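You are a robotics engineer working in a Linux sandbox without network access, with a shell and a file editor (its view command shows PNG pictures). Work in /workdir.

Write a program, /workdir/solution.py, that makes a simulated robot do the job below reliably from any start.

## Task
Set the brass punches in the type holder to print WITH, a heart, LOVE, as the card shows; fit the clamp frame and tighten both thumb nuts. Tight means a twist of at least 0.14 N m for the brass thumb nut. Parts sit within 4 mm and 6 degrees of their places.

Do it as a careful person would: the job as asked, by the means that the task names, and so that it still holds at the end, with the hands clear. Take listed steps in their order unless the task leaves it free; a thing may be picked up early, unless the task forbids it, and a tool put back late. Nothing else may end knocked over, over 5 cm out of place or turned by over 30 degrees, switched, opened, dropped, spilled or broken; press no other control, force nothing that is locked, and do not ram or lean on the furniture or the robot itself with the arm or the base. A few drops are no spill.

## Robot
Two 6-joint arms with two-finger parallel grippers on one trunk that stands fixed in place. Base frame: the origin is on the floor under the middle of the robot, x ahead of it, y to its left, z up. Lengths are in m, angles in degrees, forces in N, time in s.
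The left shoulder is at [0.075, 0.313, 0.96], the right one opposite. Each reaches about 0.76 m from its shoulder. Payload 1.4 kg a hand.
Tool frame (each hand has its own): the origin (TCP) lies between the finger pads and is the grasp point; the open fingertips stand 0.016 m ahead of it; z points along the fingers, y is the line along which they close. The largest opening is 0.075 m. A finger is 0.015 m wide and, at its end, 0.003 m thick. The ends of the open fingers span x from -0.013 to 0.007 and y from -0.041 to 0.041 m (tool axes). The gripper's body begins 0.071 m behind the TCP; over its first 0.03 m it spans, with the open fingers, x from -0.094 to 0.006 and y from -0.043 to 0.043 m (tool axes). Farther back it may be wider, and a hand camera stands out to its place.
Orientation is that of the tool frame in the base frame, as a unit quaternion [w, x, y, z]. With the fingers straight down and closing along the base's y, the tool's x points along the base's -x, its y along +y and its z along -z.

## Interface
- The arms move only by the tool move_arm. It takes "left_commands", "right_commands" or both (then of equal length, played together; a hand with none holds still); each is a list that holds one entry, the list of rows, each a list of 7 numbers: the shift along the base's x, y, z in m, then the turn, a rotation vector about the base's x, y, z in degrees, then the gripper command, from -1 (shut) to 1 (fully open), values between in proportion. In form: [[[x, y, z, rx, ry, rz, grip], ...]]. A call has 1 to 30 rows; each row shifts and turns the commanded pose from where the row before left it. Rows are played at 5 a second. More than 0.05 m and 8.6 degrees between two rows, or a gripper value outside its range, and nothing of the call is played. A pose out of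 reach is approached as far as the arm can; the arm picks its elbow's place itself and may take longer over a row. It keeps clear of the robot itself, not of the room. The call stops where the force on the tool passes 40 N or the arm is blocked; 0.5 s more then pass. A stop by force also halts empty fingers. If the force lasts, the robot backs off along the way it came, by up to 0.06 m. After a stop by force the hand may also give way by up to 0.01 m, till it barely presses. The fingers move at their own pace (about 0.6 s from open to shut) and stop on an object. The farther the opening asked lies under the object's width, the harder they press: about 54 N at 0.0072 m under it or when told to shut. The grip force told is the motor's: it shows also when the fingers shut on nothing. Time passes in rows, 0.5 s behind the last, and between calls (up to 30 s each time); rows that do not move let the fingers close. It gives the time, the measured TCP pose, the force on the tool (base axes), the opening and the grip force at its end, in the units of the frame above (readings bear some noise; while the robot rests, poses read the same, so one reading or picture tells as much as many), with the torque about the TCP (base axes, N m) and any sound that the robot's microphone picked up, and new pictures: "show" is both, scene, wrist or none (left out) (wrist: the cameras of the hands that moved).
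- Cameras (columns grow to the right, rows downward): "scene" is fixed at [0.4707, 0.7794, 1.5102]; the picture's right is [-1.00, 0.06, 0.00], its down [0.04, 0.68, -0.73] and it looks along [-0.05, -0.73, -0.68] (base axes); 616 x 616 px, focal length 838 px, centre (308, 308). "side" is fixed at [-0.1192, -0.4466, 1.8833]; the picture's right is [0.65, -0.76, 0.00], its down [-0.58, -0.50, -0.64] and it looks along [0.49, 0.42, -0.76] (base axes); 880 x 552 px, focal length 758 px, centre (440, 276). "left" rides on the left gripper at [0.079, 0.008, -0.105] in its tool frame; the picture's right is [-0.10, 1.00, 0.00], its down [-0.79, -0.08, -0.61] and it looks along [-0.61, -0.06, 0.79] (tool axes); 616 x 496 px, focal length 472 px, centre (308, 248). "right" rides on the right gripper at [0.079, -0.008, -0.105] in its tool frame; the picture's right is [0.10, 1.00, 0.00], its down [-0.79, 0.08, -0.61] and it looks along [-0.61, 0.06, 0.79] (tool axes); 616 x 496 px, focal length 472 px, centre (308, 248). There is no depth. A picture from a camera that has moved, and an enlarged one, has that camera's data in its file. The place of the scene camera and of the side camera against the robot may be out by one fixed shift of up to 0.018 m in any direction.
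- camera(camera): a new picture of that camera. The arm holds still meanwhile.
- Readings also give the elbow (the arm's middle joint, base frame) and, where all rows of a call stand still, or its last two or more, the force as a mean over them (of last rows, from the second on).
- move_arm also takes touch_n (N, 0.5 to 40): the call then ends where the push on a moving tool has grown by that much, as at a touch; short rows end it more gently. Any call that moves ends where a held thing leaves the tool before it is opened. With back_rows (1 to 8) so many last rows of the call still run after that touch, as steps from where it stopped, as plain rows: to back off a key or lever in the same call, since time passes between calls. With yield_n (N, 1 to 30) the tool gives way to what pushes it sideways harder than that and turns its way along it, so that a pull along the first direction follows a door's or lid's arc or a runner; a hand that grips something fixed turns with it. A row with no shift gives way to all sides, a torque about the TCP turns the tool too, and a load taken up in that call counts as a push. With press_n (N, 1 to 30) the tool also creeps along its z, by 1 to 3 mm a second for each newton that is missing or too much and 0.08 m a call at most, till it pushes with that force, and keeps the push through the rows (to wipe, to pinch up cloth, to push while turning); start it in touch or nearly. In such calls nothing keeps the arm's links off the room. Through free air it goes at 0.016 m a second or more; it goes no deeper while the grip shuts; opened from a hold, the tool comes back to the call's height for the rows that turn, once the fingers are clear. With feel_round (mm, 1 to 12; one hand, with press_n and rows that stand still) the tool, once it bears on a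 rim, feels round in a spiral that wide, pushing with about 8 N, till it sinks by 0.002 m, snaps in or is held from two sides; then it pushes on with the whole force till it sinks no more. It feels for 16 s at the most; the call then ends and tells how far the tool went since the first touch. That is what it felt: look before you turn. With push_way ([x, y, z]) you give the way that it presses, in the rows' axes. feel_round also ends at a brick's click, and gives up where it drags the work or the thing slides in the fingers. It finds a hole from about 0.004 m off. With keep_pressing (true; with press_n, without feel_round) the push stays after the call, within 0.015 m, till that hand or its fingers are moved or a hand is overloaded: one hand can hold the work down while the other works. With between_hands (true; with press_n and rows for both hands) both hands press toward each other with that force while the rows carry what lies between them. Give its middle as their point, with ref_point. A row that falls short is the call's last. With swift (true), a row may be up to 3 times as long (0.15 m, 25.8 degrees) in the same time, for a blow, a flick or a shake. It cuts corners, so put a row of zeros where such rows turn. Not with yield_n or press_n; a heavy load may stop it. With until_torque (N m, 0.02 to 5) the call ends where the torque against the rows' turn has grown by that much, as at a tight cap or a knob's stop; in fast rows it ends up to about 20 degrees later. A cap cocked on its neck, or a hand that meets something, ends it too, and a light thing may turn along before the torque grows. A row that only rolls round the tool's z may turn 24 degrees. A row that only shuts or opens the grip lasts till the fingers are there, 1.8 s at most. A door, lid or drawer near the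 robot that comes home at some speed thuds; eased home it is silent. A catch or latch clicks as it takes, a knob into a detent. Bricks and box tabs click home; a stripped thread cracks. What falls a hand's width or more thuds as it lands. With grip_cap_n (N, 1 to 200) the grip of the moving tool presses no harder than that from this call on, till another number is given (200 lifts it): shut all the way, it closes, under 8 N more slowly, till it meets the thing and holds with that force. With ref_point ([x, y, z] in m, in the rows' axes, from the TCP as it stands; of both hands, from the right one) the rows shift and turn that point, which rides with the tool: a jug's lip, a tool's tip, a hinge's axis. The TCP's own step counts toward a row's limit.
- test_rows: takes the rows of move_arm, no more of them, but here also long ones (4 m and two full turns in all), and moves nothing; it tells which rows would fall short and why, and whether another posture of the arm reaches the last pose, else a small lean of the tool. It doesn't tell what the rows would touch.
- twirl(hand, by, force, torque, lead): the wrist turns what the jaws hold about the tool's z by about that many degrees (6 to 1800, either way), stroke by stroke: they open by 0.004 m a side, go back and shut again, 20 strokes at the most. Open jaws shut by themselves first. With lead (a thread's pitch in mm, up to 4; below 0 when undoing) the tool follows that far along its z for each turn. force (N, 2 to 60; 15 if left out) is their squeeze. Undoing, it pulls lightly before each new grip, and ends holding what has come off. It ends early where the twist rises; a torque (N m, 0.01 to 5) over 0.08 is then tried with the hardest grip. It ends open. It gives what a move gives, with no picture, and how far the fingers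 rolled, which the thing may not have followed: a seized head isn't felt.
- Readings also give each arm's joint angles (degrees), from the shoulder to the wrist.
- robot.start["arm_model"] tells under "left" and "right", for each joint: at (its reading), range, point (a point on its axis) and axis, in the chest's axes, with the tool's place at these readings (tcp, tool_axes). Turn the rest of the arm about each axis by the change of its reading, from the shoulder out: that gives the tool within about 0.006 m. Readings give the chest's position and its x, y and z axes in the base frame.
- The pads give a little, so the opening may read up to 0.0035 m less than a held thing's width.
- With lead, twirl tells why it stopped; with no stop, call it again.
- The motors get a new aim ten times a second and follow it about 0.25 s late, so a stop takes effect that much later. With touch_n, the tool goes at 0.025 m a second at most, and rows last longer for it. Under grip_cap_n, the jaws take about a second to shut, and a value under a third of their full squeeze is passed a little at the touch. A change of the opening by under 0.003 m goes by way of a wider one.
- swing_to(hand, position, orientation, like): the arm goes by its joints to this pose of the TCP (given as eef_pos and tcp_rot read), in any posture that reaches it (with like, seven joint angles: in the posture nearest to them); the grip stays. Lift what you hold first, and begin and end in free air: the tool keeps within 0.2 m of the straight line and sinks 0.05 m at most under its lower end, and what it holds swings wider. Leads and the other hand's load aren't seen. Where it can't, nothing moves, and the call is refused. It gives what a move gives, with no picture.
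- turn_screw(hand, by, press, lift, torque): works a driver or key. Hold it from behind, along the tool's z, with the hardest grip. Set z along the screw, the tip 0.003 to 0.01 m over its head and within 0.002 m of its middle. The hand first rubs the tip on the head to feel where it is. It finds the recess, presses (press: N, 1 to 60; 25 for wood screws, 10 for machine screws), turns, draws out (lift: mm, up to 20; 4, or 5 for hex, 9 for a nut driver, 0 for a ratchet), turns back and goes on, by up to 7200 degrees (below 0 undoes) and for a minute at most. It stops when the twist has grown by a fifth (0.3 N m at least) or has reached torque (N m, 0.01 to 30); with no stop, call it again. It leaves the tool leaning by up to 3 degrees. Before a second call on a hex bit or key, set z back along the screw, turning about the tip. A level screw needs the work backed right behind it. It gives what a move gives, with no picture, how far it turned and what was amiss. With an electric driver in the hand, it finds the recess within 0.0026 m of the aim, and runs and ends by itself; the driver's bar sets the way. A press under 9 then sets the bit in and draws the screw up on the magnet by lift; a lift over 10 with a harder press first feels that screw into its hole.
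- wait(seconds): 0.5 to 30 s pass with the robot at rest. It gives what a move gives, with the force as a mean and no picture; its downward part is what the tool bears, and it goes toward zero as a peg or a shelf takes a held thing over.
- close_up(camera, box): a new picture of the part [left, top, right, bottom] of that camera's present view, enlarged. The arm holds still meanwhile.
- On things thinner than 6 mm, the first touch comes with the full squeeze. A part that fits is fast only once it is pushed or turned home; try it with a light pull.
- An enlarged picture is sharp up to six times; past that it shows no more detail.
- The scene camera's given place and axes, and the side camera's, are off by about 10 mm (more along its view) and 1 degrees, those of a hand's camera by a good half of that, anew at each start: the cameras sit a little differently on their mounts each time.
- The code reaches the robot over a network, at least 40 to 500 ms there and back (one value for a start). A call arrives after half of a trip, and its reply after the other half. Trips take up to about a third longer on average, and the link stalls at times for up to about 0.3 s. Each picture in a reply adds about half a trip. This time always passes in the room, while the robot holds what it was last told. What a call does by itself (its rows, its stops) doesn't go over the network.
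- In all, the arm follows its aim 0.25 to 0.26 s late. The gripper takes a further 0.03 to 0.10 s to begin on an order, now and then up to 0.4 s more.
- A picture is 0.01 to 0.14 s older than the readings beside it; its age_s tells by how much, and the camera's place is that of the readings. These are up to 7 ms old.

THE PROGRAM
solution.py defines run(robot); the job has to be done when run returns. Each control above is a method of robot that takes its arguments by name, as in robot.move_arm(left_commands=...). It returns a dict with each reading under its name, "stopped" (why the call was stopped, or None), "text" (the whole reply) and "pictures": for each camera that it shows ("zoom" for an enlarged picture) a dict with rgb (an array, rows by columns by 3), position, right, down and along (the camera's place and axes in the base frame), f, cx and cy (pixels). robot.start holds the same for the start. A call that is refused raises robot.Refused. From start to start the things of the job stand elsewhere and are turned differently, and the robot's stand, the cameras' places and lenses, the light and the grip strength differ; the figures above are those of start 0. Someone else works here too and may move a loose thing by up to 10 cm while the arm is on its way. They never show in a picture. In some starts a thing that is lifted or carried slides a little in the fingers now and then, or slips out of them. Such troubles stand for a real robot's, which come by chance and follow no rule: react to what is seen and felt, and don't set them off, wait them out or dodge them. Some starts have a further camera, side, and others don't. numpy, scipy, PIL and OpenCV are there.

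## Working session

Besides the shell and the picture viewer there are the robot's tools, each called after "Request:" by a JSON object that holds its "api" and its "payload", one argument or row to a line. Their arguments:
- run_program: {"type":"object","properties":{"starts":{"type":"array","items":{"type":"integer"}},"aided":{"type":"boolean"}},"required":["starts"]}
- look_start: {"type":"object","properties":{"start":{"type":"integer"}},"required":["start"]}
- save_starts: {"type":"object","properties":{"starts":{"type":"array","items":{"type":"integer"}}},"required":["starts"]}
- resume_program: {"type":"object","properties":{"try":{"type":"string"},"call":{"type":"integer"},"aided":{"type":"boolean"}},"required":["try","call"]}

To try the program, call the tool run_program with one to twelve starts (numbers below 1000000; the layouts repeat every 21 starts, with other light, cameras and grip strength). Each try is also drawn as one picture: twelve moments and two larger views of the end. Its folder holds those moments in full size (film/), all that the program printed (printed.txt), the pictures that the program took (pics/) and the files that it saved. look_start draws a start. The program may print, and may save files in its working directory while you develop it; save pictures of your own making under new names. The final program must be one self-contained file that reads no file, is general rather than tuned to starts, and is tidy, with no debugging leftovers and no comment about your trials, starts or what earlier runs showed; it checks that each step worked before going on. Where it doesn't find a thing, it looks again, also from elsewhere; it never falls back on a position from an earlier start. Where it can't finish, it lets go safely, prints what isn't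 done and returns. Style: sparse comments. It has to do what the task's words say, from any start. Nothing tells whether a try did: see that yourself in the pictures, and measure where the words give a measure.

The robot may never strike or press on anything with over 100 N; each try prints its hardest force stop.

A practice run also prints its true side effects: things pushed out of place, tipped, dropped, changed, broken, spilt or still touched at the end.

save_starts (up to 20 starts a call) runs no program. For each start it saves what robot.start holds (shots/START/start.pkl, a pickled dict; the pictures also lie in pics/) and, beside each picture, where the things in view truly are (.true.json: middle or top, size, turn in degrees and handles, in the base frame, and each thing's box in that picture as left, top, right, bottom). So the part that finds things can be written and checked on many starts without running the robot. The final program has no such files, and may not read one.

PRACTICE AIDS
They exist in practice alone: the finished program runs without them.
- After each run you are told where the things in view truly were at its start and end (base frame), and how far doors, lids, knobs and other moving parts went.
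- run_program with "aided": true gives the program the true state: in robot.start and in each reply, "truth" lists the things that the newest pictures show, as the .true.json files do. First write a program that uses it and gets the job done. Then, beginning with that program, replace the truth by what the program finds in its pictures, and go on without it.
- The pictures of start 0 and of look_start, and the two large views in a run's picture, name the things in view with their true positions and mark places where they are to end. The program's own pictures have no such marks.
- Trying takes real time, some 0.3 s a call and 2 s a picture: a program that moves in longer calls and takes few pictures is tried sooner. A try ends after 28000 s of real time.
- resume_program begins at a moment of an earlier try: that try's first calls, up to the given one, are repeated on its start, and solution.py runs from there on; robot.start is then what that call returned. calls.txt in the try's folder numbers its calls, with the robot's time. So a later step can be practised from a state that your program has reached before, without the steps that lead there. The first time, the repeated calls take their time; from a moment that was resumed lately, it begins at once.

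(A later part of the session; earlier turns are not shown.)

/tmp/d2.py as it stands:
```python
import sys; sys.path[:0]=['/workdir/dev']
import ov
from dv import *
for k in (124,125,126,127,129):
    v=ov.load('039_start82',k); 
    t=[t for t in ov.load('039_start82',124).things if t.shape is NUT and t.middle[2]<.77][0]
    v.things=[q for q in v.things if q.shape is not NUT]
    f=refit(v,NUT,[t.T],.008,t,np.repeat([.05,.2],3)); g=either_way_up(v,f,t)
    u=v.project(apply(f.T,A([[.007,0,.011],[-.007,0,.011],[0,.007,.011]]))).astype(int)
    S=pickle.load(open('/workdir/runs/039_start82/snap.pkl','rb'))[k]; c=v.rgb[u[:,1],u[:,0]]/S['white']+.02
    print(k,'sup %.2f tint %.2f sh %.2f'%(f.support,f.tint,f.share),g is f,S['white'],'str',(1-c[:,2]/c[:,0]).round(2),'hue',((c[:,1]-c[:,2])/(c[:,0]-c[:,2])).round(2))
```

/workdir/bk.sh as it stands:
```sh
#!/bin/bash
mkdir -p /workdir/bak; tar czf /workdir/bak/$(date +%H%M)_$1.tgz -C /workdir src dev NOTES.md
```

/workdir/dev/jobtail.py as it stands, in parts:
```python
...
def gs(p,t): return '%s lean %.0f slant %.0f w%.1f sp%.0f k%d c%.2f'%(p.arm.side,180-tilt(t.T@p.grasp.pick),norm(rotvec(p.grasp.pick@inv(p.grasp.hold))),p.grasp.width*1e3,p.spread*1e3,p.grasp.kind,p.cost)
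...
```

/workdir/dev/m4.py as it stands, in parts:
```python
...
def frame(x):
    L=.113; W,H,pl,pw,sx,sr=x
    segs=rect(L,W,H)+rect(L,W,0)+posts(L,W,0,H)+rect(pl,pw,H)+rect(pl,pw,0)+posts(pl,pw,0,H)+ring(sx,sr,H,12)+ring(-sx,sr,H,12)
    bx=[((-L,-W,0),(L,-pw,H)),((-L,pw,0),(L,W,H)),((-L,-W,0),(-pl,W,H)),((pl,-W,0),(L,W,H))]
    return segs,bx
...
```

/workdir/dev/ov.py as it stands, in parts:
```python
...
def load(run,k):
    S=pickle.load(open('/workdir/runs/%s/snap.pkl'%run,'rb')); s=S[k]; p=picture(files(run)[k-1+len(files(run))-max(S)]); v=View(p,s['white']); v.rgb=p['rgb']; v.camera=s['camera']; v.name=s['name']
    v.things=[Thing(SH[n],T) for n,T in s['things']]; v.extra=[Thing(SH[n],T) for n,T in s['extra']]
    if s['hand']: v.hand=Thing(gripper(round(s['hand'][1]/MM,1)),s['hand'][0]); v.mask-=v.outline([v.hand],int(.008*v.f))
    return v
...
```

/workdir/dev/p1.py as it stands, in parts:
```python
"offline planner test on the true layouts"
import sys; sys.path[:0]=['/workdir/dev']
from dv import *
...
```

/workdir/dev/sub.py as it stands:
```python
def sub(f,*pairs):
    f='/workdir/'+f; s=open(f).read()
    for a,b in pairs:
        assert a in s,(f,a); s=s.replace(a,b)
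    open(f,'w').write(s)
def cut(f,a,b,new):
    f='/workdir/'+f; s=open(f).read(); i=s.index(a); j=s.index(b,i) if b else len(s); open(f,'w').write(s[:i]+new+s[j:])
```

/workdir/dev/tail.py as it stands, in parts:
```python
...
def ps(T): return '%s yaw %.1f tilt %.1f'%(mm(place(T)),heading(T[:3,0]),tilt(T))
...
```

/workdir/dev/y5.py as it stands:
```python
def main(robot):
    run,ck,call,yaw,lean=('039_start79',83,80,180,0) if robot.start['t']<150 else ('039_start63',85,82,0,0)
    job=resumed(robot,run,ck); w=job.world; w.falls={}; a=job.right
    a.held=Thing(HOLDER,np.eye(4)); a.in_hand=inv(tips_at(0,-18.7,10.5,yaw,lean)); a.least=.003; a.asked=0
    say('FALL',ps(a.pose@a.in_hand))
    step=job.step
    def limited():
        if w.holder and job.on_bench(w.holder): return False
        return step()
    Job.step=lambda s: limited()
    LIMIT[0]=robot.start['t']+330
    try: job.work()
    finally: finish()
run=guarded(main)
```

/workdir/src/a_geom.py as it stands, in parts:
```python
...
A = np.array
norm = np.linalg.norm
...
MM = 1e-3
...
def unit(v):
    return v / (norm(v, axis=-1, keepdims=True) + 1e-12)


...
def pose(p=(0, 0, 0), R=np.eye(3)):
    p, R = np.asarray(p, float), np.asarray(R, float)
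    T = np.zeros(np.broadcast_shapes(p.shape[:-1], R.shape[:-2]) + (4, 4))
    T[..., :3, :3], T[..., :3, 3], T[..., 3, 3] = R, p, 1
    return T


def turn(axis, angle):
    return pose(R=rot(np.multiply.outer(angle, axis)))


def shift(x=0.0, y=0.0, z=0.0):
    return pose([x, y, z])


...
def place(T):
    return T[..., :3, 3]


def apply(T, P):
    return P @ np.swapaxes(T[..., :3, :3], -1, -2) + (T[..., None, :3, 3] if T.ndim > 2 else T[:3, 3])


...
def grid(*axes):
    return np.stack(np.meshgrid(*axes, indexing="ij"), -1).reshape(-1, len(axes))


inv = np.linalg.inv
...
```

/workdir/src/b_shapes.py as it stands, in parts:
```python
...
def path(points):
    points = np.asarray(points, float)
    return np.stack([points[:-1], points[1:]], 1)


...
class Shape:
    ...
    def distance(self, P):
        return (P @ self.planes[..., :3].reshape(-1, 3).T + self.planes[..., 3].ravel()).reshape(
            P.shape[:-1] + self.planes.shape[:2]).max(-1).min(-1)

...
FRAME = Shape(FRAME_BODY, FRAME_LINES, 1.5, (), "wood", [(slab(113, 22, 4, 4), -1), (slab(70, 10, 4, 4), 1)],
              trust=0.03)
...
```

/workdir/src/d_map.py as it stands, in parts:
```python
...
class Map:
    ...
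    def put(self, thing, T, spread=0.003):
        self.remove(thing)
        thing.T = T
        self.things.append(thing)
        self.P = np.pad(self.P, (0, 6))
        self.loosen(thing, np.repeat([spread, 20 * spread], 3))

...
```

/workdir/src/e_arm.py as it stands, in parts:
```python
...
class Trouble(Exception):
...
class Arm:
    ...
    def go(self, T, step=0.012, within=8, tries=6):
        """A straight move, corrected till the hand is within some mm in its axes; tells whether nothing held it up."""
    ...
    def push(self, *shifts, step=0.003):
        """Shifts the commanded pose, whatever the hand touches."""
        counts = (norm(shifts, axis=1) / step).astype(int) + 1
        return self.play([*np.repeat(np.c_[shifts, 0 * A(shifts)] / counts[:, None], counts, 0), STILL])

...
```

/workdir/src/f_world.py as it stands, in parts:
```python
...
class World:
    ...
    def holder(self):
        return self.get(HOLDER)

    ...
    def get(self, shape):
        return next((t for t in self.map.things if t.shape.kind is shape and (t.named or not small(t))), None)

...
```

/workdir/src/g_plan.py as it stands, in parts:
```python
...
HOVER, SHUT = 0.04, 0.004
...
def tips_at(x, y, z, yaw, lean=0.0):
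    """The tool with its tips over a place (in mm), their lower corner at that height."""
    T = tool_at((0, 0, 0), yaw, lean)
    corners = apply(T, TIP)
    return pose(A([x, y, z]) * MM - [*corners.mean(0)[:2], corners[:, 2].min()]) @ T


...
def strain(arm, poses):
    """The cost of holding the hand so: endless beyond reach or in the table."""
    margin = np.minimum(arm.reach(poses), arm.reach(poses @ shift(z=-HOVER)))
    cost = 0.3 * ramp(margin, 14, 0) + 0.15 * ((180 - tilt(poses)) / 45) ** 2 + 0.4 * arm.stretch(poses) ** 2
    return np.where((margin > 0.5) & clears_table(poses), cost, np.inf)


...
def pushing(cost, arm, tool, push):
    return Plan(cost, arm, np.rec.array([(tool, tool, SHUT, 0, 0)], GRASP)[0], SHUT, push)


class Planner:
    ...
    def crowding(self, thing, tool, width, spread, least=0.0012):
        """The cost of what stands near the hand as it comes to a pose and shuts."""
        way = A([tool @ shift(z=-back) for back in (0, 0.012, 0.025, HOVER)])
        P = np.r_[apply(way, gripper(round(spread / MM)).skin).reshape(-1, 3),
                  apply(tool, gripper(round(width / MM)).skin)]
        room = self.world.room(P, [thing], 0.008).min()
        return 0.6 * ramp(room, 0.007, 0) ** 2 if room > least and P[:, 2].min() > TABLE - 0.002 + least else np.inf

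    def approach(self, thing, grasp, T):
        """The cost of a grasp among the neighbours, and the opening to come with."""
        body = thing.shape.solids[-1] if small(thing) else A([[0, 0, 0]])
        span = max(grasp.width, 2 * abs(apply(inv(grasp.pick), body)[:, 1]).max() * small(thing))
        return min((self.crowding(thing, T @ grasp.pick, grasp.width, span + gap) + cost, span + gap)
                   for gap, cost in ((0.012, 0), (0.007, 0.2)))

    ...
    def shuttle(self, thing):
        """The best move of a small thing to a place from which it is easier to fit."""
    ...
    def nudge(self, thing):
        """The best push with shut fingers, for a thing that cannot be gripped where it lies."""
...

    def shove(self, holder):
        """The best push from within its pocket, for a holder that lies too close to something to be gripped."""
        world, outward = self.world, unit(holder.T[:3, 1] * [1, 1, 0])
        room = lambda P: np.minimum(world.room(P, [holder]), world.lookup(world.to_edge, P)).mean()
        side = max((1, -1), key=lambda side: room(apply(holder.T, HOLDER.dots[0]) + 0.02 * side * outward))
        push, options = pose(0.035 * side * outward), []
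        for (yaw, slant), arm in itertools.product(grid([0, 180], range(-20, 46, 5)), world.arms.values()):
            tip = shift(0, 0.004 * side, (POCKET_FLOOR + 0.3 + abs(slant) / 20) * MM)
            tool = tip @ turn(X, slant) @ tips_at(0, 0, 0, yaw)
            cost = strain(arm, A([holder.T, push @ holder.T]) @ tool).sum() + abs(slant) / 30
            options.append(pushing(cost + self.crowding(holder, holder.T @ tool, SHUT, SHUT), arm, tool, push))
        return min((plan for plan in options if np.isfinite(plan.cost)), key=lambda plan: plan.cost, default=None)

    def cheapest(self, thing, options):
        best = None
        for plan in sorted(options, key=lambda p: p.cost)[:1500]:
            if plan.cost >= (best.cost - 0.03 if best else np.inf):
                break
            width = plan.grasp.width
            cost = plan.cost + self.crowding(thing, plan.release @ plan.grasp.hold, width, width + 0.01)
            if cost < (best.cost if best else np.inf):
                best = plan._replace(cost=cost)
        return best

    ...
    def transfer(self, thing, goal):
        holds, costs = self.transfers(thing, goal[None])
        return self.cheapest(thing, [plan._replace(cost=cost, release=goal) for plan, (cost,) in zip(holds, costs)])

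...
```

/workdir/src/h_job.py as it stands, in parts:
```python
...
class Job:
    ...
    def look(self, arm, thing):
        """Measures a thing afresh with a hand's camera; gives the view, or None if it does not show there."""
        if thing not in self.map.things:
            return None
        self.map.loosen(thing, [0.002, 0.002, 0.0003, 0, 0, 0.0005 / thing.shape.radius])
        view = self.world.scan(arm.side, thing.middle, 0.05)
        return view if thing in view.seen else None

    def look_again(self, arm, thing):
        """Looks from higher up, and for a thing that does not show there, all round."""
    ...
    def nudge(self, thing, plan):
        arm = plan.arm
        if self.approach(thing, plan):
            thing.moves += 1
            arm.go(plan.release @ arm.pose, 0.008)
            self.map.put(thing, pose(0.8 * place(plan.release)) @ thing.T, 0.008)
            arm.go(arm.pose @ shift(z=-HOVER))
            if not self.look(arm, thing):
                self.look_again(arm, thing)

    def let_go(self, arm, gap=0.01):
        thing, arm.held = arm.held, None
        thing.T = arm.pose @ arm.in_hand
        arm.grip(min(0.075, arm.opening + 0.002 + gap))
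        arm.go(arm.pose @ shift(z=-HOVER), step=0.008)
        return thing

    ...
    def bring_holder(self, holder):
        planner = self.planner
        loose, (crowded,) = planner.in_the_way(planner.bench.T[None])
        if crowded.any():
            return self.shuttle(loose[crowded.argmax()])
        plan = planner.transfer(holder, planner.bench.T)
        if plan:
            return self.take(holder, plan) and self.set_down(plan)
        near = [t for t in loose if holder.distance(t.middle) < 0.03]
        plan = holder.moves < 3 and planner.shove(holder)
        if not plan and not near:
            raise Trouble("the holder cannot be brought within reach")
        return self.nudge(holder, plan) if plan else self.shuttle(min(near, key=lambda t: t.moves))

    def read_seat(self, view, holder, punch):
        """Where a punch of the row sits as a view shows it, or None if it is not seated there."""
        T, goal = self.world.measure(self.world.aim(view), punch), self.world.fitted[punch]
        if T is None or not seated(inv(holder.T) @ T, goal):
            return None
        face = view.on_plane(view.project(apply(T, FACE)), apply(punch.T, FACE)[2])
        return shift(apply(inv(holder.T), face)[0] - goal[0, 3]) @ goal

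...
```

Request:
{"api": "resume_program", "payload": {
  "try": "039_start79",
  "call": 80
}}

```text
start 79: the program ran to its end; ended at 202 s after 26 calls; force stops 0; side effects: none; picture: runs/041_start79/film.png
truly, at the start (base frame, m): type holder middle [0.586, -0.024, 0.775], turned -88.0 degrees; letter w punch middle [0.412, 0.107, 0.772], turned 26.0 degrees; letter i punch middle [0.451, 0.335, 0.772], turned -101.0 degrees; letter t punch middle [0.518, 0.354, 0.772], turned -39.0 degrees; letter h punch middle [0.629, 0.188, 0.772], turned 154.0 degrees; heart punch middle [0.414, 0.03, 0.772], turned -16.0 degrees; letter l punch middle [0.574, 0.319, 0.772], turned 163.0 degrees; letter o punch middle [0.633, 0.271, 0.772], turned -107.0 degrees; letter v punch middle [0.424, 0.39, 0.772], turned 156.0 degrees; letter e punch middle [0.544, 0.119, 0.783], turned 5.0 degrees; clamp frame middle [0.481, -0.034, 0.774], turned -85.0 degrees; brass thumb nut middle [0.449, -0.217, 0.765], turned 46.0 degrees; brass thumb nut middle [0.457, -0.275, 0.765], turned -153.0 degrees; letter n punch middle [0.518, 0.181, 0.78], turned -90.0 degrees; frame rest middle [0.481, -0.034, 0.766], turned -85.0 degrees; type board middle [0.518, 0.2, 0.765], turned -90.0 degrees
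truly, at the end (base frame, m): type holder middle [0.402, -0.162, 0.775], turned -90.0 degrees; letter w punch middle [0.412, 0.107, 0.772], turned 26.0 degrees; letter i punch middle [0.451, 0.335, 0.772], turned -101.0 degrees; letter t punch middle [0.518, 0.354, 0.772], turned -39.0 degrees; letter h punch middle [0.629, 0.188, 0.772], turned 154.0 degrees; heart punch middle [0.414, 0.03, 0.772], turned -16.0 degrees; letter l punch middle [0.574, 0.319, 0.772], turned 163.0 degrees; letter o punch middle [0.633, 0.271, 0.772], turned -107.0 degrees; letter v punch middle [0.424, 0.39, 0.772], turned 156.0 degrees; letter e punch middle [0.544, 0.119, 0.783], turned 5.0 degrees; clamp frame middle [0.479, -0.035, 0.774], turned -85.0 degrees; brass thumb nut middle [0.483, -0.19, 0.765], turned -106.0 degrees; brass thumb nut middle [0.457, -0.275, 0.765], turned -153.0 degrees; frame rest middle [0.481, -0.034, 0.766], turned -85.0 degrees; setting card middle [0.595, -0.245, 0.815], turned -83.0 degrees; plywood plaque middle [0.715, -0.23, 0.764], turned -102.0 degrees
calls 26 pics 6 t 201.3 cpu 27
```

```bash
cd /workdir; grep -v "CK\|miss\|MAP\|saw . [^h]\|NEW . [^h]" runs/040_start63/trace.txt | cut -c1-200 | head -60; echo; grep -v "CK\|miss\|MAP\|saw . [^h]\|NEW . [^h]" runs/041_start79/trace.txt | cut -c1-200 | head -30
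```

```text
  0 p0       0 FALL [600.5 -97.4 868.4] yaw -91.5 tilt 17.7
  0 p0       0 SLIPPED/RECOVER right holder op 0.00
  1 p0     178     go True n 1 err [-2.7 -2.  -2. ] 0.8 F [-4. -1. -2.] 
  3 p1     179 SURVEY
  7 p2     197   NEW s holder [607.2 -54.9 760. ] yaw -93.6 tilt 0.0 d [-0.  0.  0.] sup 0.60 tint 0.64 let 0.00 sh 1.00
  9 p4     197 BENCH [ 476. -200.  760.] yaw -90.0 tilt 0.0 10.46
  9 p4     197 NUDGE holder [607.5 -55.2 760. ] yaw -93.6 tilt 0.0 right lean 25 slant 0 w4.0 sp4 k0 c1.81 [34.9 -2.2 -0. ]
 11 p5     207   saw r holder [605.6 -57.8 760. ] yaw -94.0 tilt 0.0 d [-1.8 -2.5  0. ] sup 0.69 tint 0.48 let 0.00 sh 0.74
 12 p5     210     go True n 1 err [ 0.4  2.2 -0.5] 0.2 F [-8. -3.  2.] 
 18 p5     220     go True n 6 err [2.4 0.3 1.3] 0.4 F [-7. -2.  4.] 
 19 p5     222     go False n 1 err [-30.    0.7  -2.4] 7.3 F [-15.  -3.  18.] 
 20 p5     224     go False n 1 err [ -9.6  -7.4 -12.2] 3.2 F [-0. -1. -2.] 
 21 p6     224   saw r holder [610.7 -47.8 760. ] yaw -93.5 tilt 0.0 d [-22.8  11.8  -0. ] sup 0.56 tint 0.50 let 0.00 sh 0.43
 21 p6     224   nudged [610.7 -47.8 760. ] yaw -93.5 tilt 0.0
 21 p6     224 BENCH [ 476. -200.  760.] yaw -90.0 tilt 0.0 10.47
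 21 p6     224 NUDGE holder [610.7 -47.8 760. ] yaw -93.5 tilt 0.0 right lean 25 slant 0 w4.0 sp4 k0 c1.88 [34.9 -2.2  0. ]
 23 p7     230   saw r holder [609.3 -58.2 760. ] yaw -94.0 tilt 0.0 d [ -1.4 -10.5   0. ] sup 0.71 tint 0.57 let 0.00 sh 0.70
 23 p7     230   nudged [609.3 -58.2 760. ] yaw -94.0 tilt 0.0
 23 p7     230 BENCH [ 476. -200.  760.] yaw -90.0 tilt 0.0 10.40
 23 p7     230 NUDGE holder [609.3 -58.2 760. ] yaw -94.0 tilt 0.0 right lean 25 slant 0 w4.0 sp4 k0 c1.82 [34.9 -2.4  0. ]
 25 p8     234   saw r holder [608.9 -58.5 760. ] yaw -93.9 tilt 0.0 d [-0.4 -0.2 -0. ] sup 0.67 tint 0.53 let 0.00 sh 0.74
 27 p8     239     go True n 2 err [ 0.2 -0.9  1.6] 0.3 F [-1.  1.  2.] 
 29 p8     242     go True n 2 err [ 0.4 -0.6  1.2] 0.3 F [-8. -3.  5.] 
 30 p8     245     go False n 1 err [-27.4   1.   -1.5] 6.9 F [-17.  -4.  15.] 
 31 p8     247     go True n 1 err [ 2.5  0.2 -4.2] 0.4 F [10.  4. -2.] 
 32 p9     247   saw r holder [612.6 -57.9 760. ] yaw -93.8 tilt 0.0 d [-24.2   2.5  -0. ] sup 0.59 tint 0.41 let 0.00 sh 0.46
 32 p9     247   nudged [612.6 -57.9 760. ] yaw -93.8 tilt 0.0
 32 p9     247 BENCH [ 476. -200.  760.] yaw -90.0 tilt 0.0 10.40
 32 p9     247 NUDGE holder [612.6 -57.9 760. ] yaw -93.8 tilt 0.0 right lean 25 slant 0 w4.0 sp4 k0 c1.84 [34.9 -2.3  0. ]
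 34 p10    252   saw r holder [612.2 -59.  760. ] yaw -94.1 tilt 0.0 d [-0.4 -1.2  0. ] sup 0.70 tint 0.47 let 0.00 sh 0.74
 36 p10    257     go True n 2 err [ 2.1  0.2 -0.1] 0.4 F [-6. -3.  1.] 
 39 p10    261     go True n 3 err [1.7 0.9 1.1] 0.6 F [-6. -3.  3.] 
 40 p10    264     go False n 1 err [-29.5   0.7  -2. ] 7.4 F [-17.  -5.  16.] 
 41 p10    266     go True n 1 err [-1.1 -3.9 -6.4] 0.9 F [-4. -2. -2.] 
 42 p11    266   saw r holder [615.8 -57.  760. ] yaw -94.0 tilt 0.0 d [-24.4   4.   -0. ] sup 0.61 tint 0.49 let 0.00 sh 0.44
 42 p11    266   nudged [615.8 -57.  760. ] yaw -94.0 tilt 0.0
 42 p11    266 BENCH [ 482. -200.  760.] yaw -90.0 tilt 0.0 10.32
 42 p11    266 TAKE nut [ 556.6 -192.1  760. ] yaw -89.8 tilt 0.0 right lean 0 slant 0 w21.8 sp34 k200000 c0.28 -> [ 547. -226.  760.] yaw -90.0 tilt 0.0
 44 p12    273   saw r holder [615.5 -58.6 760. ] yaw -93.9 tilt 0.0 d [-0.2 -1.7  0. ] sup 0.76 tint 0.11 let 0.00 sh 0.57
 44 p12    273   NOT TAKEN op 33.50
 44 p12    273 BENCH [ 482. -200.  760.] yaw -90.0 tilt 0.0 10.32
 44 p12    273 TAKE nut [ 557.2 -192.8  760. ] yaw -89.8 tilt 0.0 right lean 12 slant 0 w21.8 sp34 k160012 c0.29 -> [ 547. -226.  760.] yaw -165.0 tilt 0.0
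 46 p13    278   saw r holder [615.2 -57.9 760. ] yaw -93.8 tilt 0.0 d [-0.4  0.7 -0. ] sup 0.73 tint 0.42 let 0.00 sh 0.58
 48 p13    282     go True n 2 err [0.5 0.5 0.6] 0.3 F [-8. -2.  0.] 
 54 p13    291     go True n 6 err [-0.5 -0.9 -1. ] 0.2 F [ 9.  3. -2.] 
 56 p13    295     push [ 0.  0. 28.] 1 F [ 0.  0. -3.] in holder [138.9 -48.6  25.2] [ 0.  -0.1  4.3]
 56 p13    295   took op 20.80
 58 p14    299   hold True d [-0.7 -0.2 -0.1] [ 0.  -0.1 -0. ] sup 0.96 let 0.00 sh 0.68
 60 p14    303     go True n 2 err [ 0.9 -0.7 -1.7] 0.1 F [ 0. -0.  1.] 
 61 p14    305     go True n 1 err [ 0.6 -0.8 -0.3] 0.2 F [1. 0. 3.] 
 63 p14    308     go True n 1 err [ 0.2 -1.6 -4.9] 0.1 F [ 5.  1. -2.] 
 64 p15    308 BENCH [ 482. -200.  760.] yaw -90.0 tilt 0.0 10.20
 64 p15    308 TROUBLE the holder cannot be brought within reach
 64 p15    308 SURVEY
 70 p18    318   saw s holder [615.1 -57.9 760. ] yaw -93.9 tilt 0.0 d [0. 0. 0.] sup 0.59 tint 0.64 let 0.00 sh 1.00
 72 p19    325   saw l holder [615. -58. 760.] yaw -93.9 tilt 0.0 d [-0.1  0.1 -0. ] sup 0.78 tint 0.65 let 0.00 sh 0.68
 84 p25    349   saw r holder [615.1 -58.2 760. ] yaw -93.9 tilt 0.0 d [ 0.1 -0.4  0. ] sup 0.79 tint 0.76 let 0.00 sh 0.68
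 86 p26    353   saw r holder [615. -58. 760.] yaw -93.9 tilt 0.0 d [-0.   0.3  0. ] sup 0.72 tint 0.70 let 0.00 sh 0.78
 90 p28    360   saw r holder [615.1 -58.1 760. ] yaw -93.9 tilt 0.0 d [0. 0. 0.] sup 0.75 tint 0.75 let 0.00 sh 0.27
 92 p29    364   saw r holder [615.1 -58.1 760. ] yaw -93.9 tilt 0.0 d [ 0.  -0.1  0. ] sup 0.65 tint 0.59 let 0.00 sh 0.36

  0 p0       0 FALL [489.1 -84.7 822. ] yaw -88.7 tilt 12.3
  0 p0       0 SLIPPED/RECOVER right holder op 0.00
  1 p0     138     go False n 1 err [-0.3  0.9 -8.4] 0.2 F [ 1.  1. -2.] 
  3 p1     140 SURVEY
  9 p3     162   NEW l holder [542.7 -41.3 768.9] yaw -88.3 tilt 16.4 d [0. 0. 0.] sup 0.63 tint 0.47 let 0.00 sh 0.99
  9 p3     162 BENCH [ 422. -164.  760.] yaw -90.0 tilt 0.0 6.89
  9 p3     162 TAKE holder [541.6 -41.4 768.1] yaw -88.3 tilt 16.5 right lean 4 slant 20 w10.5 sp22 k102 c0.86 -> [ 422. -164.  760.] yaw -90.0 tilt 0.0
 12 p4     180   saw r holder [541.4 -43.6 768.9] yaw -89.2 tilt 16.6 d [-0.8 -1.8  0.8] sup 0.70 tint 0.43 let 0.00 sh 0.70
 13 p4     182     go True n 1 err [-1.4 -0.6  0.3] 0.2 F [-7. -2.  0.] 
 16 p4     186     go True n 3 err [ 0.4 -0.8  0. ] 0.3 F [ 2.  2. -1.] 
 18 p4     189     push [ 0.  0. 28.] 1 F [  0.   1. -13.] 
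 18 p4     189   took op 11.00
 20 p5     192   hold True d [ 0.2 -0.4  5.5] [ 2.2  1.1 -0.1] sup 0.72 let 0.00 sh 0.47
 21 p5     196     go True n 1 err [-0.7  0.4  2.9] 0.6 F [ 0. -0. -8.] 
 23 p5     198     go True n 2 err [-0.3  1.  -0.3] 0.4 F [-2. -2. -7.] 
 25 p5     201     go False n 1 err [9.2 6.7 3.4] 2.9 F [ 1. -0. -1.] 
 26 p6     201   saw r holder [ 421.  -163.4  760. ] yaw -89.7 tilt 0.0 d [-0.8 -0.7  0. ] sup 0.82 tint 0.34 let 0.00 sh 0.59
 26 p6     201 left dq [ 0.5 -0.3  0.1 -1.   1.3  1.1] sag [ 0.   0.4 -0.   5.2  5.2  0. ] shift [ 0.  -0.1  0.1] cam [-0.21 -0.03  0.02] foot [ 4.9 -6.5 -1. ] [ 0.1 -0.5] link [2.2 2.2]
 26 p6     201 right dq [ 0.9 -0.1 -0.4 -1.9 -1.4  2.7] sag [ 0.   0.8 -0.1  5.9  5.8  0. ] shift [ 0.5 -0.6  0.1] cam [0.27 0.07 0.1 ] foot [ 6.4 -6.4 -0.5] [-0.2 -0.6] link [2.4 2.5]
```

```bash
cd /workdir && cat > /tmp/e9.py <<'E'
import sys; sys.path[:0]=['/workdir/dev']
from sub import *
sub('src/g_plan.py',('push, options = pose(0.035 * side * outward), []','push, options = pose(0.024 * side * outward), []'),
('A([holder.T, push @ holder.T]) @ tool','A([holder.T, push @ push @ holder.T]) @ tool'))
sub('src/h_job.py',
('''        arm = plan.arm
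        if self.approach(thing, plan):
            thing.moves += 1
            arm.go(plan.release @ arm.pose, 0.008)
            self.map.put(thing, pose(0.8 * place(plan.release)) @ thing.T, 0.008)
            arm.go(arm.pose @ shift(z=-HOVER))
            if not self.look(arm, thing):
                self.look_again(arm, thing)
''','''        """Pushes a thing along in short steps, easing up whenever the fingers bear down."""
        arm, way = plan.arm, place(plan.release)
        if not self.approach(thing, plan):
            return
        thing.moves += 1
        start = place(arm.pose)
        gone = lambda: (place(arm.pose) - start) @ unit(way)
        for _ in range(11):
            if gone() < norm(way) - 0.003 and norm(arm.force) < 28:
                arm.push(0.007 * unit(way) + 0.5 * MM * np.clip(arm.force[2] - 4, 0, 10) * Z)
        self.map.put(thing, pose(max(gone() - 0.005, 0) * unit(way)) @ thing.T, 0.008)
        arm.go(arm.pose @ shift(z=-1.5 * HOVER))
        if not self.look(arm, thing):
            self.look_again(arm, thing)
'''))
E
python /tmp/e9.py; sed -i 's/+330/+110/' dev/y5.py; sed -i 's/    Job.step=lambda s: limited()/    Job.step=lambda s: limited() if NOW[0]<LIMIT[0] else False/' dev/y5.py; ./mk.sh dev/tail.py dev/jobtail.py dev/y5.py
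```

```text
2372 solution.py
```

Request:
{"api": "resume_program", "payload": {
  "try": "039_start63",
  "call": 82
}}

```text
start 63: the program ran to its end; ended at 320 s after 72 calls; force stops 0; side effects: none; picture: runs/042_start63/film.png
truly, at the start (base frame, m): type holder middle [0.653, -0.032, 0.775], turned -92.0 degrees; letter w punch middle [0.486, 0.035, 0.772], turned 25.0 degrees; letter i punch middle [0.543, 0.3, 0.764], turned 102.0 degrees; letter t punch middle [0.46, 0.216, 0.772], turned -91.0 degrees; letter h punch middle [0.495, 0.157, 0.783], turned 78.0 degrees; heart punch middle [0.686, 0.246, 0.772], turned -48.0 degrees; letter l punch middle [0.533, 0.344, 0.772], turned -162.0 degrees; letter o punch middle [0.682, 0.143, 0.772], turned -15.0 degrees; letter v punch middle [0.614, 0.34, 0.772], turned 82.0 degrees; letter e punch middle [0.451, 0.236, 0.766], turned -117.0 degrees; clamp frame middle [0.56, -0.036, 0.774], turned -94.0 degrees; brass thumb nut middle [0.492, -0.052, 0.765], turned 175.0 degrees; brass thumb nut middle [0.489, -0.164, 0.765], turned -24.0 degrees; letter n punch middle [0.568, 0.181, 0.78], turned -90.0 degrees; frame rest middle [0.56, -0.036, 0.766], turned -94.0 degrees; type board middle [0.568, 0.2, 0.765], turned -90.0 degrees
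truly, at the end (base frame, m): type holder middle [0.614, -0.052, 0.775], turned -92.0 degrees; letter w punch middle [0.486, 0.035, 0.772], turned 25.0 degrees; letter i punch middle [0.543, 0.3, 0.764], turned 102.0 degrees; letter t punch middle [0.46, 0.216, 0.772], turned -91.0 degrees; letter h punch middle [0.495, 0.157, 0.783], turned 78.0 degrees; heart punch middle [0.686, 0.246, 0.772], turned -48.0 degrees; letter l punch middle [0.533, 0.344, 0.772], turned -162.0 degrees; letter o punch middle [0.682, 0.143, 0.772], turned -15.0 degrees; letter v punch middle [0.614, 0.34, 0.772], turned 82.0 degrees; letter e punch middle [0.451, 0.236, 0.766], turned -117.0 degrees; clamp frame middle [0.559, -0.036, 0.774], turned -94.0 degrees; brass thumb nut middle [0.492, -0.052, 0.765], turned 175.0 degrees; brass thumb nut middle [0.552, -0.185, 0.765], turned -123.0 degrees; frame rest middle [0.559, -0.036, 0.766], turned -94.0 degrees; setting card middle [0.634, -0.247, 0.815], turned -95.0 degrees; varnish brush middle [0.82, -0.035, 0.765], turned 9.0 degrees
calls 72 pics 14 t 317.6 cpu 32
```

```bash
cd /workdir; grep -v "CK\|miss\|MAP\|saw . [^h]\|NEW . [^h]" runs/042_start63/trace.txt | cut -c1-170 | sed -n 6,60p; python - <<'E'
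import pickle,numpy as np
L,s=pickle.load(open('/workdir/runs/042_start63/log.pkl','rb'))
for i,l in enumerate(L[:34]):
    if l[0]=='move_arm' and i>12: print(i,(np.array(l[2]['right_eef_pos'])*1e3).round(1),l[2]['right_force'],l[2]['right_moment'],np.round(l[2]['right_joint angles'],0),'reach' in l[2]['text'])
E
```

```text
  9 p4     198 BENCH [ 476. -200.  760.] yaw -90.0 tilt 0.0 10.46
  9 p4     198 NUDGE holder [607.6 -55.1 760. ] yaw -93.6 tilt 0.0 right lean 30 slant 0 w4.0 sp4 k0 c2.04 [24.  -1.5  0. ]
 11 p5     208   saw r holder [606.2 -58.  760. ] yaw -93.8 tilt 0.0 d [-1.3 -2.7  0. ] sup 0.70 tint 0.58 let 0.00 sh 0.64
 12 p5     211     go True n 1 err [ 2.3  0.5 -0.7] 0.4 F [-7. -2.  2.] 
 18 p5     220     go True n 6 err [2.  0.8 1.6] 0.6 F [-5. -2.  4.] 
 19 p5     222     push [ 7.  -0.4  0. ] 1 F [-9. -4.  8.] 
 20 p5     224     push [ 7.  -0.4  2.2] 1 F [-12.  -5.  11.] 
 21 p5     226     push [ 7.  -0.4  3.6] 1 F [-15.  -5.  11.] 
 22 p5     227     push [ 7.  -0.4  3.6] 1 F [-17.  -3.  10.] 
 23 p5     229     push [ 7.  -0.4  3.3] 1 F [-17.  -4.  10.] 
 24 p5     231     push [ 7.  -0.4  3.2] 1 F [-17.  -4.   9.] 
 25 p5     233     push [ 7.  -0.4  2.6] 1 F [-21.  -5.  10.] 
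 26 p5     235     push [ 7.  -0.4  2.8] 1 F [-19.  -3.  11.] 
 27 p5     237     push [ 7.  -0.4  3.4] 1 F [-10.  -5.   1.] 
 28 p5     239     go False n 1 err [-11.3  -0.1 -12.1] 3.4 F [ 8.  4. -0.] 
 29 p6     239   saw r holder [613.  -58.7 760. ] yaw -93.6 tilt 0.0 d [-35.8   2.   -0. ] sup 0.60 tint 0.45 let 0.00 sh 0.60
 29 p6     239   nudged [613.  -58.7 760. ] yaw -93.6 tilt 0.0
 29 p6     239 BENCH [ 476. -200.  760.] yaw -90.0 tilt 0.0 10.45
 29 p6     239 NUDGE holder [613.  -58.7 760. ] yaw -93.6 tilt 0.0 right lean 30 slant 0 w4.0 sp4 k0 c2.05 [24.  -1.5  0. ]
 31 p7     244   saw r holder [613.4 -58.9 760. ] yaw -94.1 tilt 0.0 d [ 0.5 -0.2 -0. ] sup 0.60 tint 0.52 let 0.00 sh 0.73
 31 p7     244   nudged [613.4 -58.9 760. ] yaw -94.1 tilt 0.0
 31 p7     244 BENCH [ 482. -200.  760.] yaw -90.0 tilt 0.0 7.17
 31 p7     244 NUDGE holder [613.4 -58.9 760. ] yaw -94.1 tilt 0.0 right lean 30 slant 0 w4.0 sp4 k0 c2.07 [23.9 -1.7  0. ]
 33 p8     249   saw r holder [613.3 -59.6 760. ] yaw -93.9 tilt 0.0 d [-0.1 -0.8  0. ] sup 0.66 tint 0.55 let 0.00 sh 0.74
 35 p8     254     go True n 2 err [0.7 0.7 1. ] 0.3 F [-0. -0.  3.] 
 39 p8     260     go True n 4 err [1.5 1.1 0.9] 0.5 F [5. 3. 3.] 
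 40 p8     261     push [ 7.  -0.5  0. ] 1 F [-8. -3.  7.] 
 41 p8     263     push [ 7.  -0.5  1.5] 1 F [-12.  -4.  10.] 
 42 p8     265     push [ 7.  -0.5  2.8] 1 F [-17.  -6.  12.] 
 43 p8     267     push [ 7.  -0.5  4. ] 1 F [-16.  -3.   9.] 
 44 p8     269     push [ 7.  -0.5  2.7] 1 F [-19.  -5.  10.] 
 45 p8     271     push [ 7.  -0.5  3.1] 1 F [-19.  -4.  10.] 
 46 p8     273     push [ 7.  -0.5  3. ] 1 F [-21.  -5.  10.] 
 47 p8     275     push [ 7.  -0.5  2.8] 1 F [-10.  -4.   1.] 
 48 p8     277     go True n 1 err [-2.8 -3.1 -6.3] 0.8 F [-1.  0. -2.] 
 49 p9     277   saw r holder [618.9 -59.6 760. ] yaw -93.2 tilt 0.0 d [-36.6   3.   -0. ] sup 0.62 tint 0.40 let 0.00 sh 0.65
 49 p9     277   nudged [618.9 -59.6 760. ] yaw -93.2 tilt 0.0
 49 p9     277 BENCH [ 482. -200.  760.] yaw -90.0 tilt 0.0 6.09
 49 p9     277 NUDGE holder [618.9 -59.6 760. ] yaw -93.2 tilt 0.0 right lean 30 slant 0 w4.0 sp4 k0 c2.06 [24.  -1.3  0. ]
 51 p10    282   saw r holder [619.  -59.9 760. ] yaw -93.1 tilt 0.0 d [ 0.1 -0.4  0. ] sup 0.70 tint 0.46 let 0.00 sh 0.73
 51 p10    282   nudged [619.  -59.9 760. ] yaw -93.1 tilt 0.0
 51 p10    282 BENCH [ 482. -200.  760.] yaw -90.0 tilt 0.0 5.93
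 51 p10    282 NUDGE holder [619.  -59.9 760. ] yaw -93.1 tilt 0.0 right lean 30 slant 0 w4.0 sp4 k0 c2.06 [24.  -1.3  0. ]
 53 p11    286   saw r holder [618.9 -59.8 760. ] yaw -93.1 tilt 0.0 d [-0.1 -0.   0. ] sup 0.70 tint 0.40 let 0.00 sh 0.73
 54 p11    289     go True n 1 err [ 0.7 -2.1  3. ] 0.6 F [-7. -2.  2.] 
 58 p11    296     go True n 4 err [1.9 1.1 0.4] 0.8 F [-4. -2.  4.] 
 59 p11    297     push [ 7.  -0.4  0. ] 1 F [-10.  -4.   9.] 
 60 p11    299     push [ 7.  -0.4  2.3] 1 F [-12.  -5.   9.] 
 61 p11    301     push [ 7.  -0.4  2.4] 1 F [-15.  -4.  10.] 
 62 p11    303     push [ 7.  -0.4  2.8] 1 F [-15.  -4.  12.] 
 63 p11    305     push [ 7.  -0.4  3.8] 1 F [-19.  -5.  10.] 
 64 p11    307     push [ 7.  -0.4  3.2] 1 F [-21.  -5.  12.] 
 65 p11    308     push [ 7.  -0.4  4. ] 1 F [-16.  -5.   8.] 
 66 p11    310     push [ 7.  -0.4  2.1] 1 F [-19.  -3.   8.] 
 67 p11    312     push [ 7.  -0.4  2. ] 1 F [-10.  -4.   2.] 
13 [607.7 -45.8 793.8] [3.5, 1.1, 5.0] [-0.01, 0.01, -0.03] [ 25.  56.   0.  73.  21. 104. 113.] False
14 [607.  -45.4 793.9] [-5.4, -2.0, 2.3] [-0.08, 0.03, -0.07] [ 25.  56.   0.  73.  20. 104. 112.] False
15 [606.8 -45.2 793.7] [-6.3, -3.2, 4.0] [-0.03, -0.05, 0.0] [ 25.  56.   0.  73.  21. 104. 112.] False
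16 [606.5 -44.6 793.8] [2.3, -0.3, 3.3] [0.06, -0.02, 0.05] [ 25.  56.   0.  73.  21. 104. 112.] False
17 [607.4 -47.4 793.3] [-4.6, -2.2, 3.6] [-0.02, -0.05, -0.03] [ 25.  56.   0.  73.  21. 104. 112.] False
18 [608.7 -48.2 792.5] [-9.3, -3.5, 8.4] [-0.02, -0.15, -0.09] [ 25.  57.   0.  70.  25. 104. 112.] False
19 [609.6 -49.  792.1] [-11.8, -4.6, 11.3] [-0.06, -0.09, -0.08] [ 24.  59.   0.  66.  28. 103. 112.] False
20 [610.6 -49.5 792.2] [-15.1, -5.2, 11.2] [-0.1, -0.08, -0.08] [ 24.  60.   0.  63.  32. 102. 111.] False
21 [611.5 -49.9 793. ] [-16.6, -3.0, 10.5] [-0.11, -0.06, -0.13] [ 24.  61.   0.  60.  35. 102. 110.] False
22 [612.5 -49.9 793.1] [-17.2, -4.2, 10.3] [-0.11, -0.01, -0.12] [ 24.  63.   0.  56.  38. 101. 110.] False
23 [613.4 -50.4 793.7] [-17.1, -3.7, 9.1] [-0.12, 0.02, -0.15] [ 23.  65.   0.  52.  42. 100. 109.] False
24 [614.3 -51.  793.8] [-21.0, -5.0, 9.5] [-0.13, -0.01, -0.13] [ 23.  66.   0.  48.  45. 100. 109.] False
25 [615.5 -51.4 793.4] [-18.9, -2.7, 10.8] [-0.14, 0.01, -0.18] [ 23.  69.   0.  42.  50.  99. 108.] False
26 [655.3 -52.5 807.8] [-9.8, -4.6, 1.2] [-0.01, 0.08, 0.09] [ 22.  72.   0.  36.  45. 101. 109.] False
27 [616.7 -48.2 848.7] [8.4, 4.1, -0.3] [-0.04, 0.05, 0.05] [ 24.  61.   0.  47.  49. 102. 110.] False
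29 [563.7 -45.7 830.3] [5.9, 2.9, -0.9] [-0.03, 0.08, 0.03] [ 27.  47.   0.  80.  29. 104. 113.] False
31 [578.4 -45.1 843.8] [-0.5, 0.3, -1.4] [0.04, 0.03, 0.02] [ 26.  46.   0.  80.  25. 105. 114.] False
33 [596.6 -50.7 819.3] [-4.8, -2.1, 1.5] [0.0, 0.06, -0.11] [ 25.  51.   0.  76.  23. 105. 114.] False
```

```bash
cd /workdir && cat > /tmp/e10.py <<'E'
import sys; sys.path[:0]=['/workdir/dev']
from sub import *
cut('src/g_plan.py','''    def shove(self, holder):''','''    def cheapest(''','''    def shove(self, frame, holder):
        """The best push from within its window, for a frame that leaves the fingers no room beside the holder."""
        side = np.sign(apply(inv(frame.T), holder.middle)[1])
        push, options = pose(-0.015 * side * unit(frame.T[:3, 1] * [1, 1, 0])), []
        for (yaw, slant), arm in itertools.product(grid([0, 180], range(-15, 31, 5)), self.world.arms.values()):
            tool = shift(z=-0.002) @ turn(X, slant) @ tips_at(0, 0, 0, yaw)
            cost = strain(arm, A([frame.T, push @ frame.T]) @ tool).sum() + abs(slant) / 60
            options.append(pushing(cost + self.crowding(frame, frame.T @ tool, SHUT, SHUT), arm, tool, push))
        return min((plan for plan in options if np.isfinite(plan.cost)), key=lambda plan: plan.cost, default=None)

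''')
cut('src/h_job.py','''        near = [t for t in loose if holder.distance''','''    def read_seat(''','''        frame, near = self.world.get(FRAME), [t for t in loose if holder.distance(t.middle) < 0.03]
        if frame and frame.moves < 3 and holder.distance(frame.middle) < 0.042:
            plan = planner.shove(frame, holder)
        if not plan and not near:
            raise Trouble("the holder cannot be brought within reach")
        return self.nudge(frame, plan) if plan else self.shuttle(min(near, key=lambda t: t.moves))

''')
cut('src/h_job.py','''        """Pushes a thing along in short steps''','''    def let_go(''','''        arm = plan.arm
        if self.approach(thing, plan):
            thing.moves += 1
            arm.go(plan.release @ arm.pose, 0.008, 3)
            self.map.put(thing, pose(0.7 * place(plan.release)) @ thing.T, 0.008)
            arm.go(arm.pose @ shift(z=-1.5 * HOVER))
            if not self.look(arm, thing):
                self.look_again(arm, thing)

''')
sub('src/g_plan.py',('pose(-0.015 * side','pose(-0.019 * side'))
E
python /tmp/e10.py; cat > /tmp/d6.py <<'E'
import sys; sys.path[:0]=['/workdir/dev']
from ck import *
job=load('039_start63',None); w=job.world; pl=job.planner; h=w.holder; f=w.get(FRAME)
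print(h.distance(f.middle)); p=pl.shove(f,h); print(gs(p,f),place(p.release),ps(f.T@p.grasp.pick))
for d in (.006,.009,.012,.015):
    T=f.T; f.T=pose(unit(place(p.release))*d)@T; w.rest.T=f.T@shift(z=-.012); q=pl.transfer(h,pl.bench.T); print(d,q and gs(q,h),h.distance(f.middle)); f.T=T
E
python /tmp/d6.py & python /tmp/d2.py; wait; ./mk.sh dev/tail.py dev/jobtail.py dev/y5.py; awk 'length>120{print FILENAME": "FNR": "length}' src/*.py
```

```text
124 sup 0.96 tint 0.85 sh 1.00 True [197. 209. 225.] str [0.74 0.75 0.74] hue [0.57 0.56 0.58]
125 sup 0.96 tint 0.90 sh 1.00 True [197. 209. 225.] str [0.73 0.73 0.74] hue [0.56 0.55 0.56]
126 sup 0.95 tint 0.78 sh 1.00 True [197. 209. 225.] str [0.72 0.73 0.74] hue [0.55 0.57 0.54]
127 sup 0.95 tint 0.84 sh 1.00 True [197. 209. 225.] str [0.73 0.76 0.73] hue [0.55 0.56 0.57]
129 sup 0.95 tint 0.83 sh 1.00 True [197. 209. 225.] str [0.75 0.75 0.76] hue [0.57 0.56 0.57]
0.026631607611986817
right lean 20 slant 0 w4.0 sp4 k0 c0.60 [-0.0189  0.0015  0.    ] [551.2 -40.2 785. ] yaw -94.6 tilt 160.0
0.006 right lean 10 slant 10 w10.5 sp18 k102 c1.42 0.03263149601176387
0.009 right lean 10 slant 10 w10.5 sp22 k102 c1.10 0.03563144021165234
0.012 right lean 10 slant 10 w10.5 sp22 k102 c0.96 0.03863138441154081
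0.015 right lean 10 slant 10 w10.5 sp22 k102 c0.87 0.041631328611429395
2364 solution.py
```

```bash
cd /workdir && cat mk.sh && ./bk.sh c043; ./mk.sh && python -c "import ast;ast.parse(open('solution.py').read());import solution;print('ok')" && wc -l solution.py && grep -n "open(\|truth\|imwrite\|pickle" solution.py | head
```

```text
#!/bin/bash
# mk.sh [dev files...] : build solution.py
cat src/*.py "$@" > solution.py && python -c "import ast;ast.parse(open('solution.py').read())" && wc -l solution.py
2218 solution.py
ok
2218 solution.py
```

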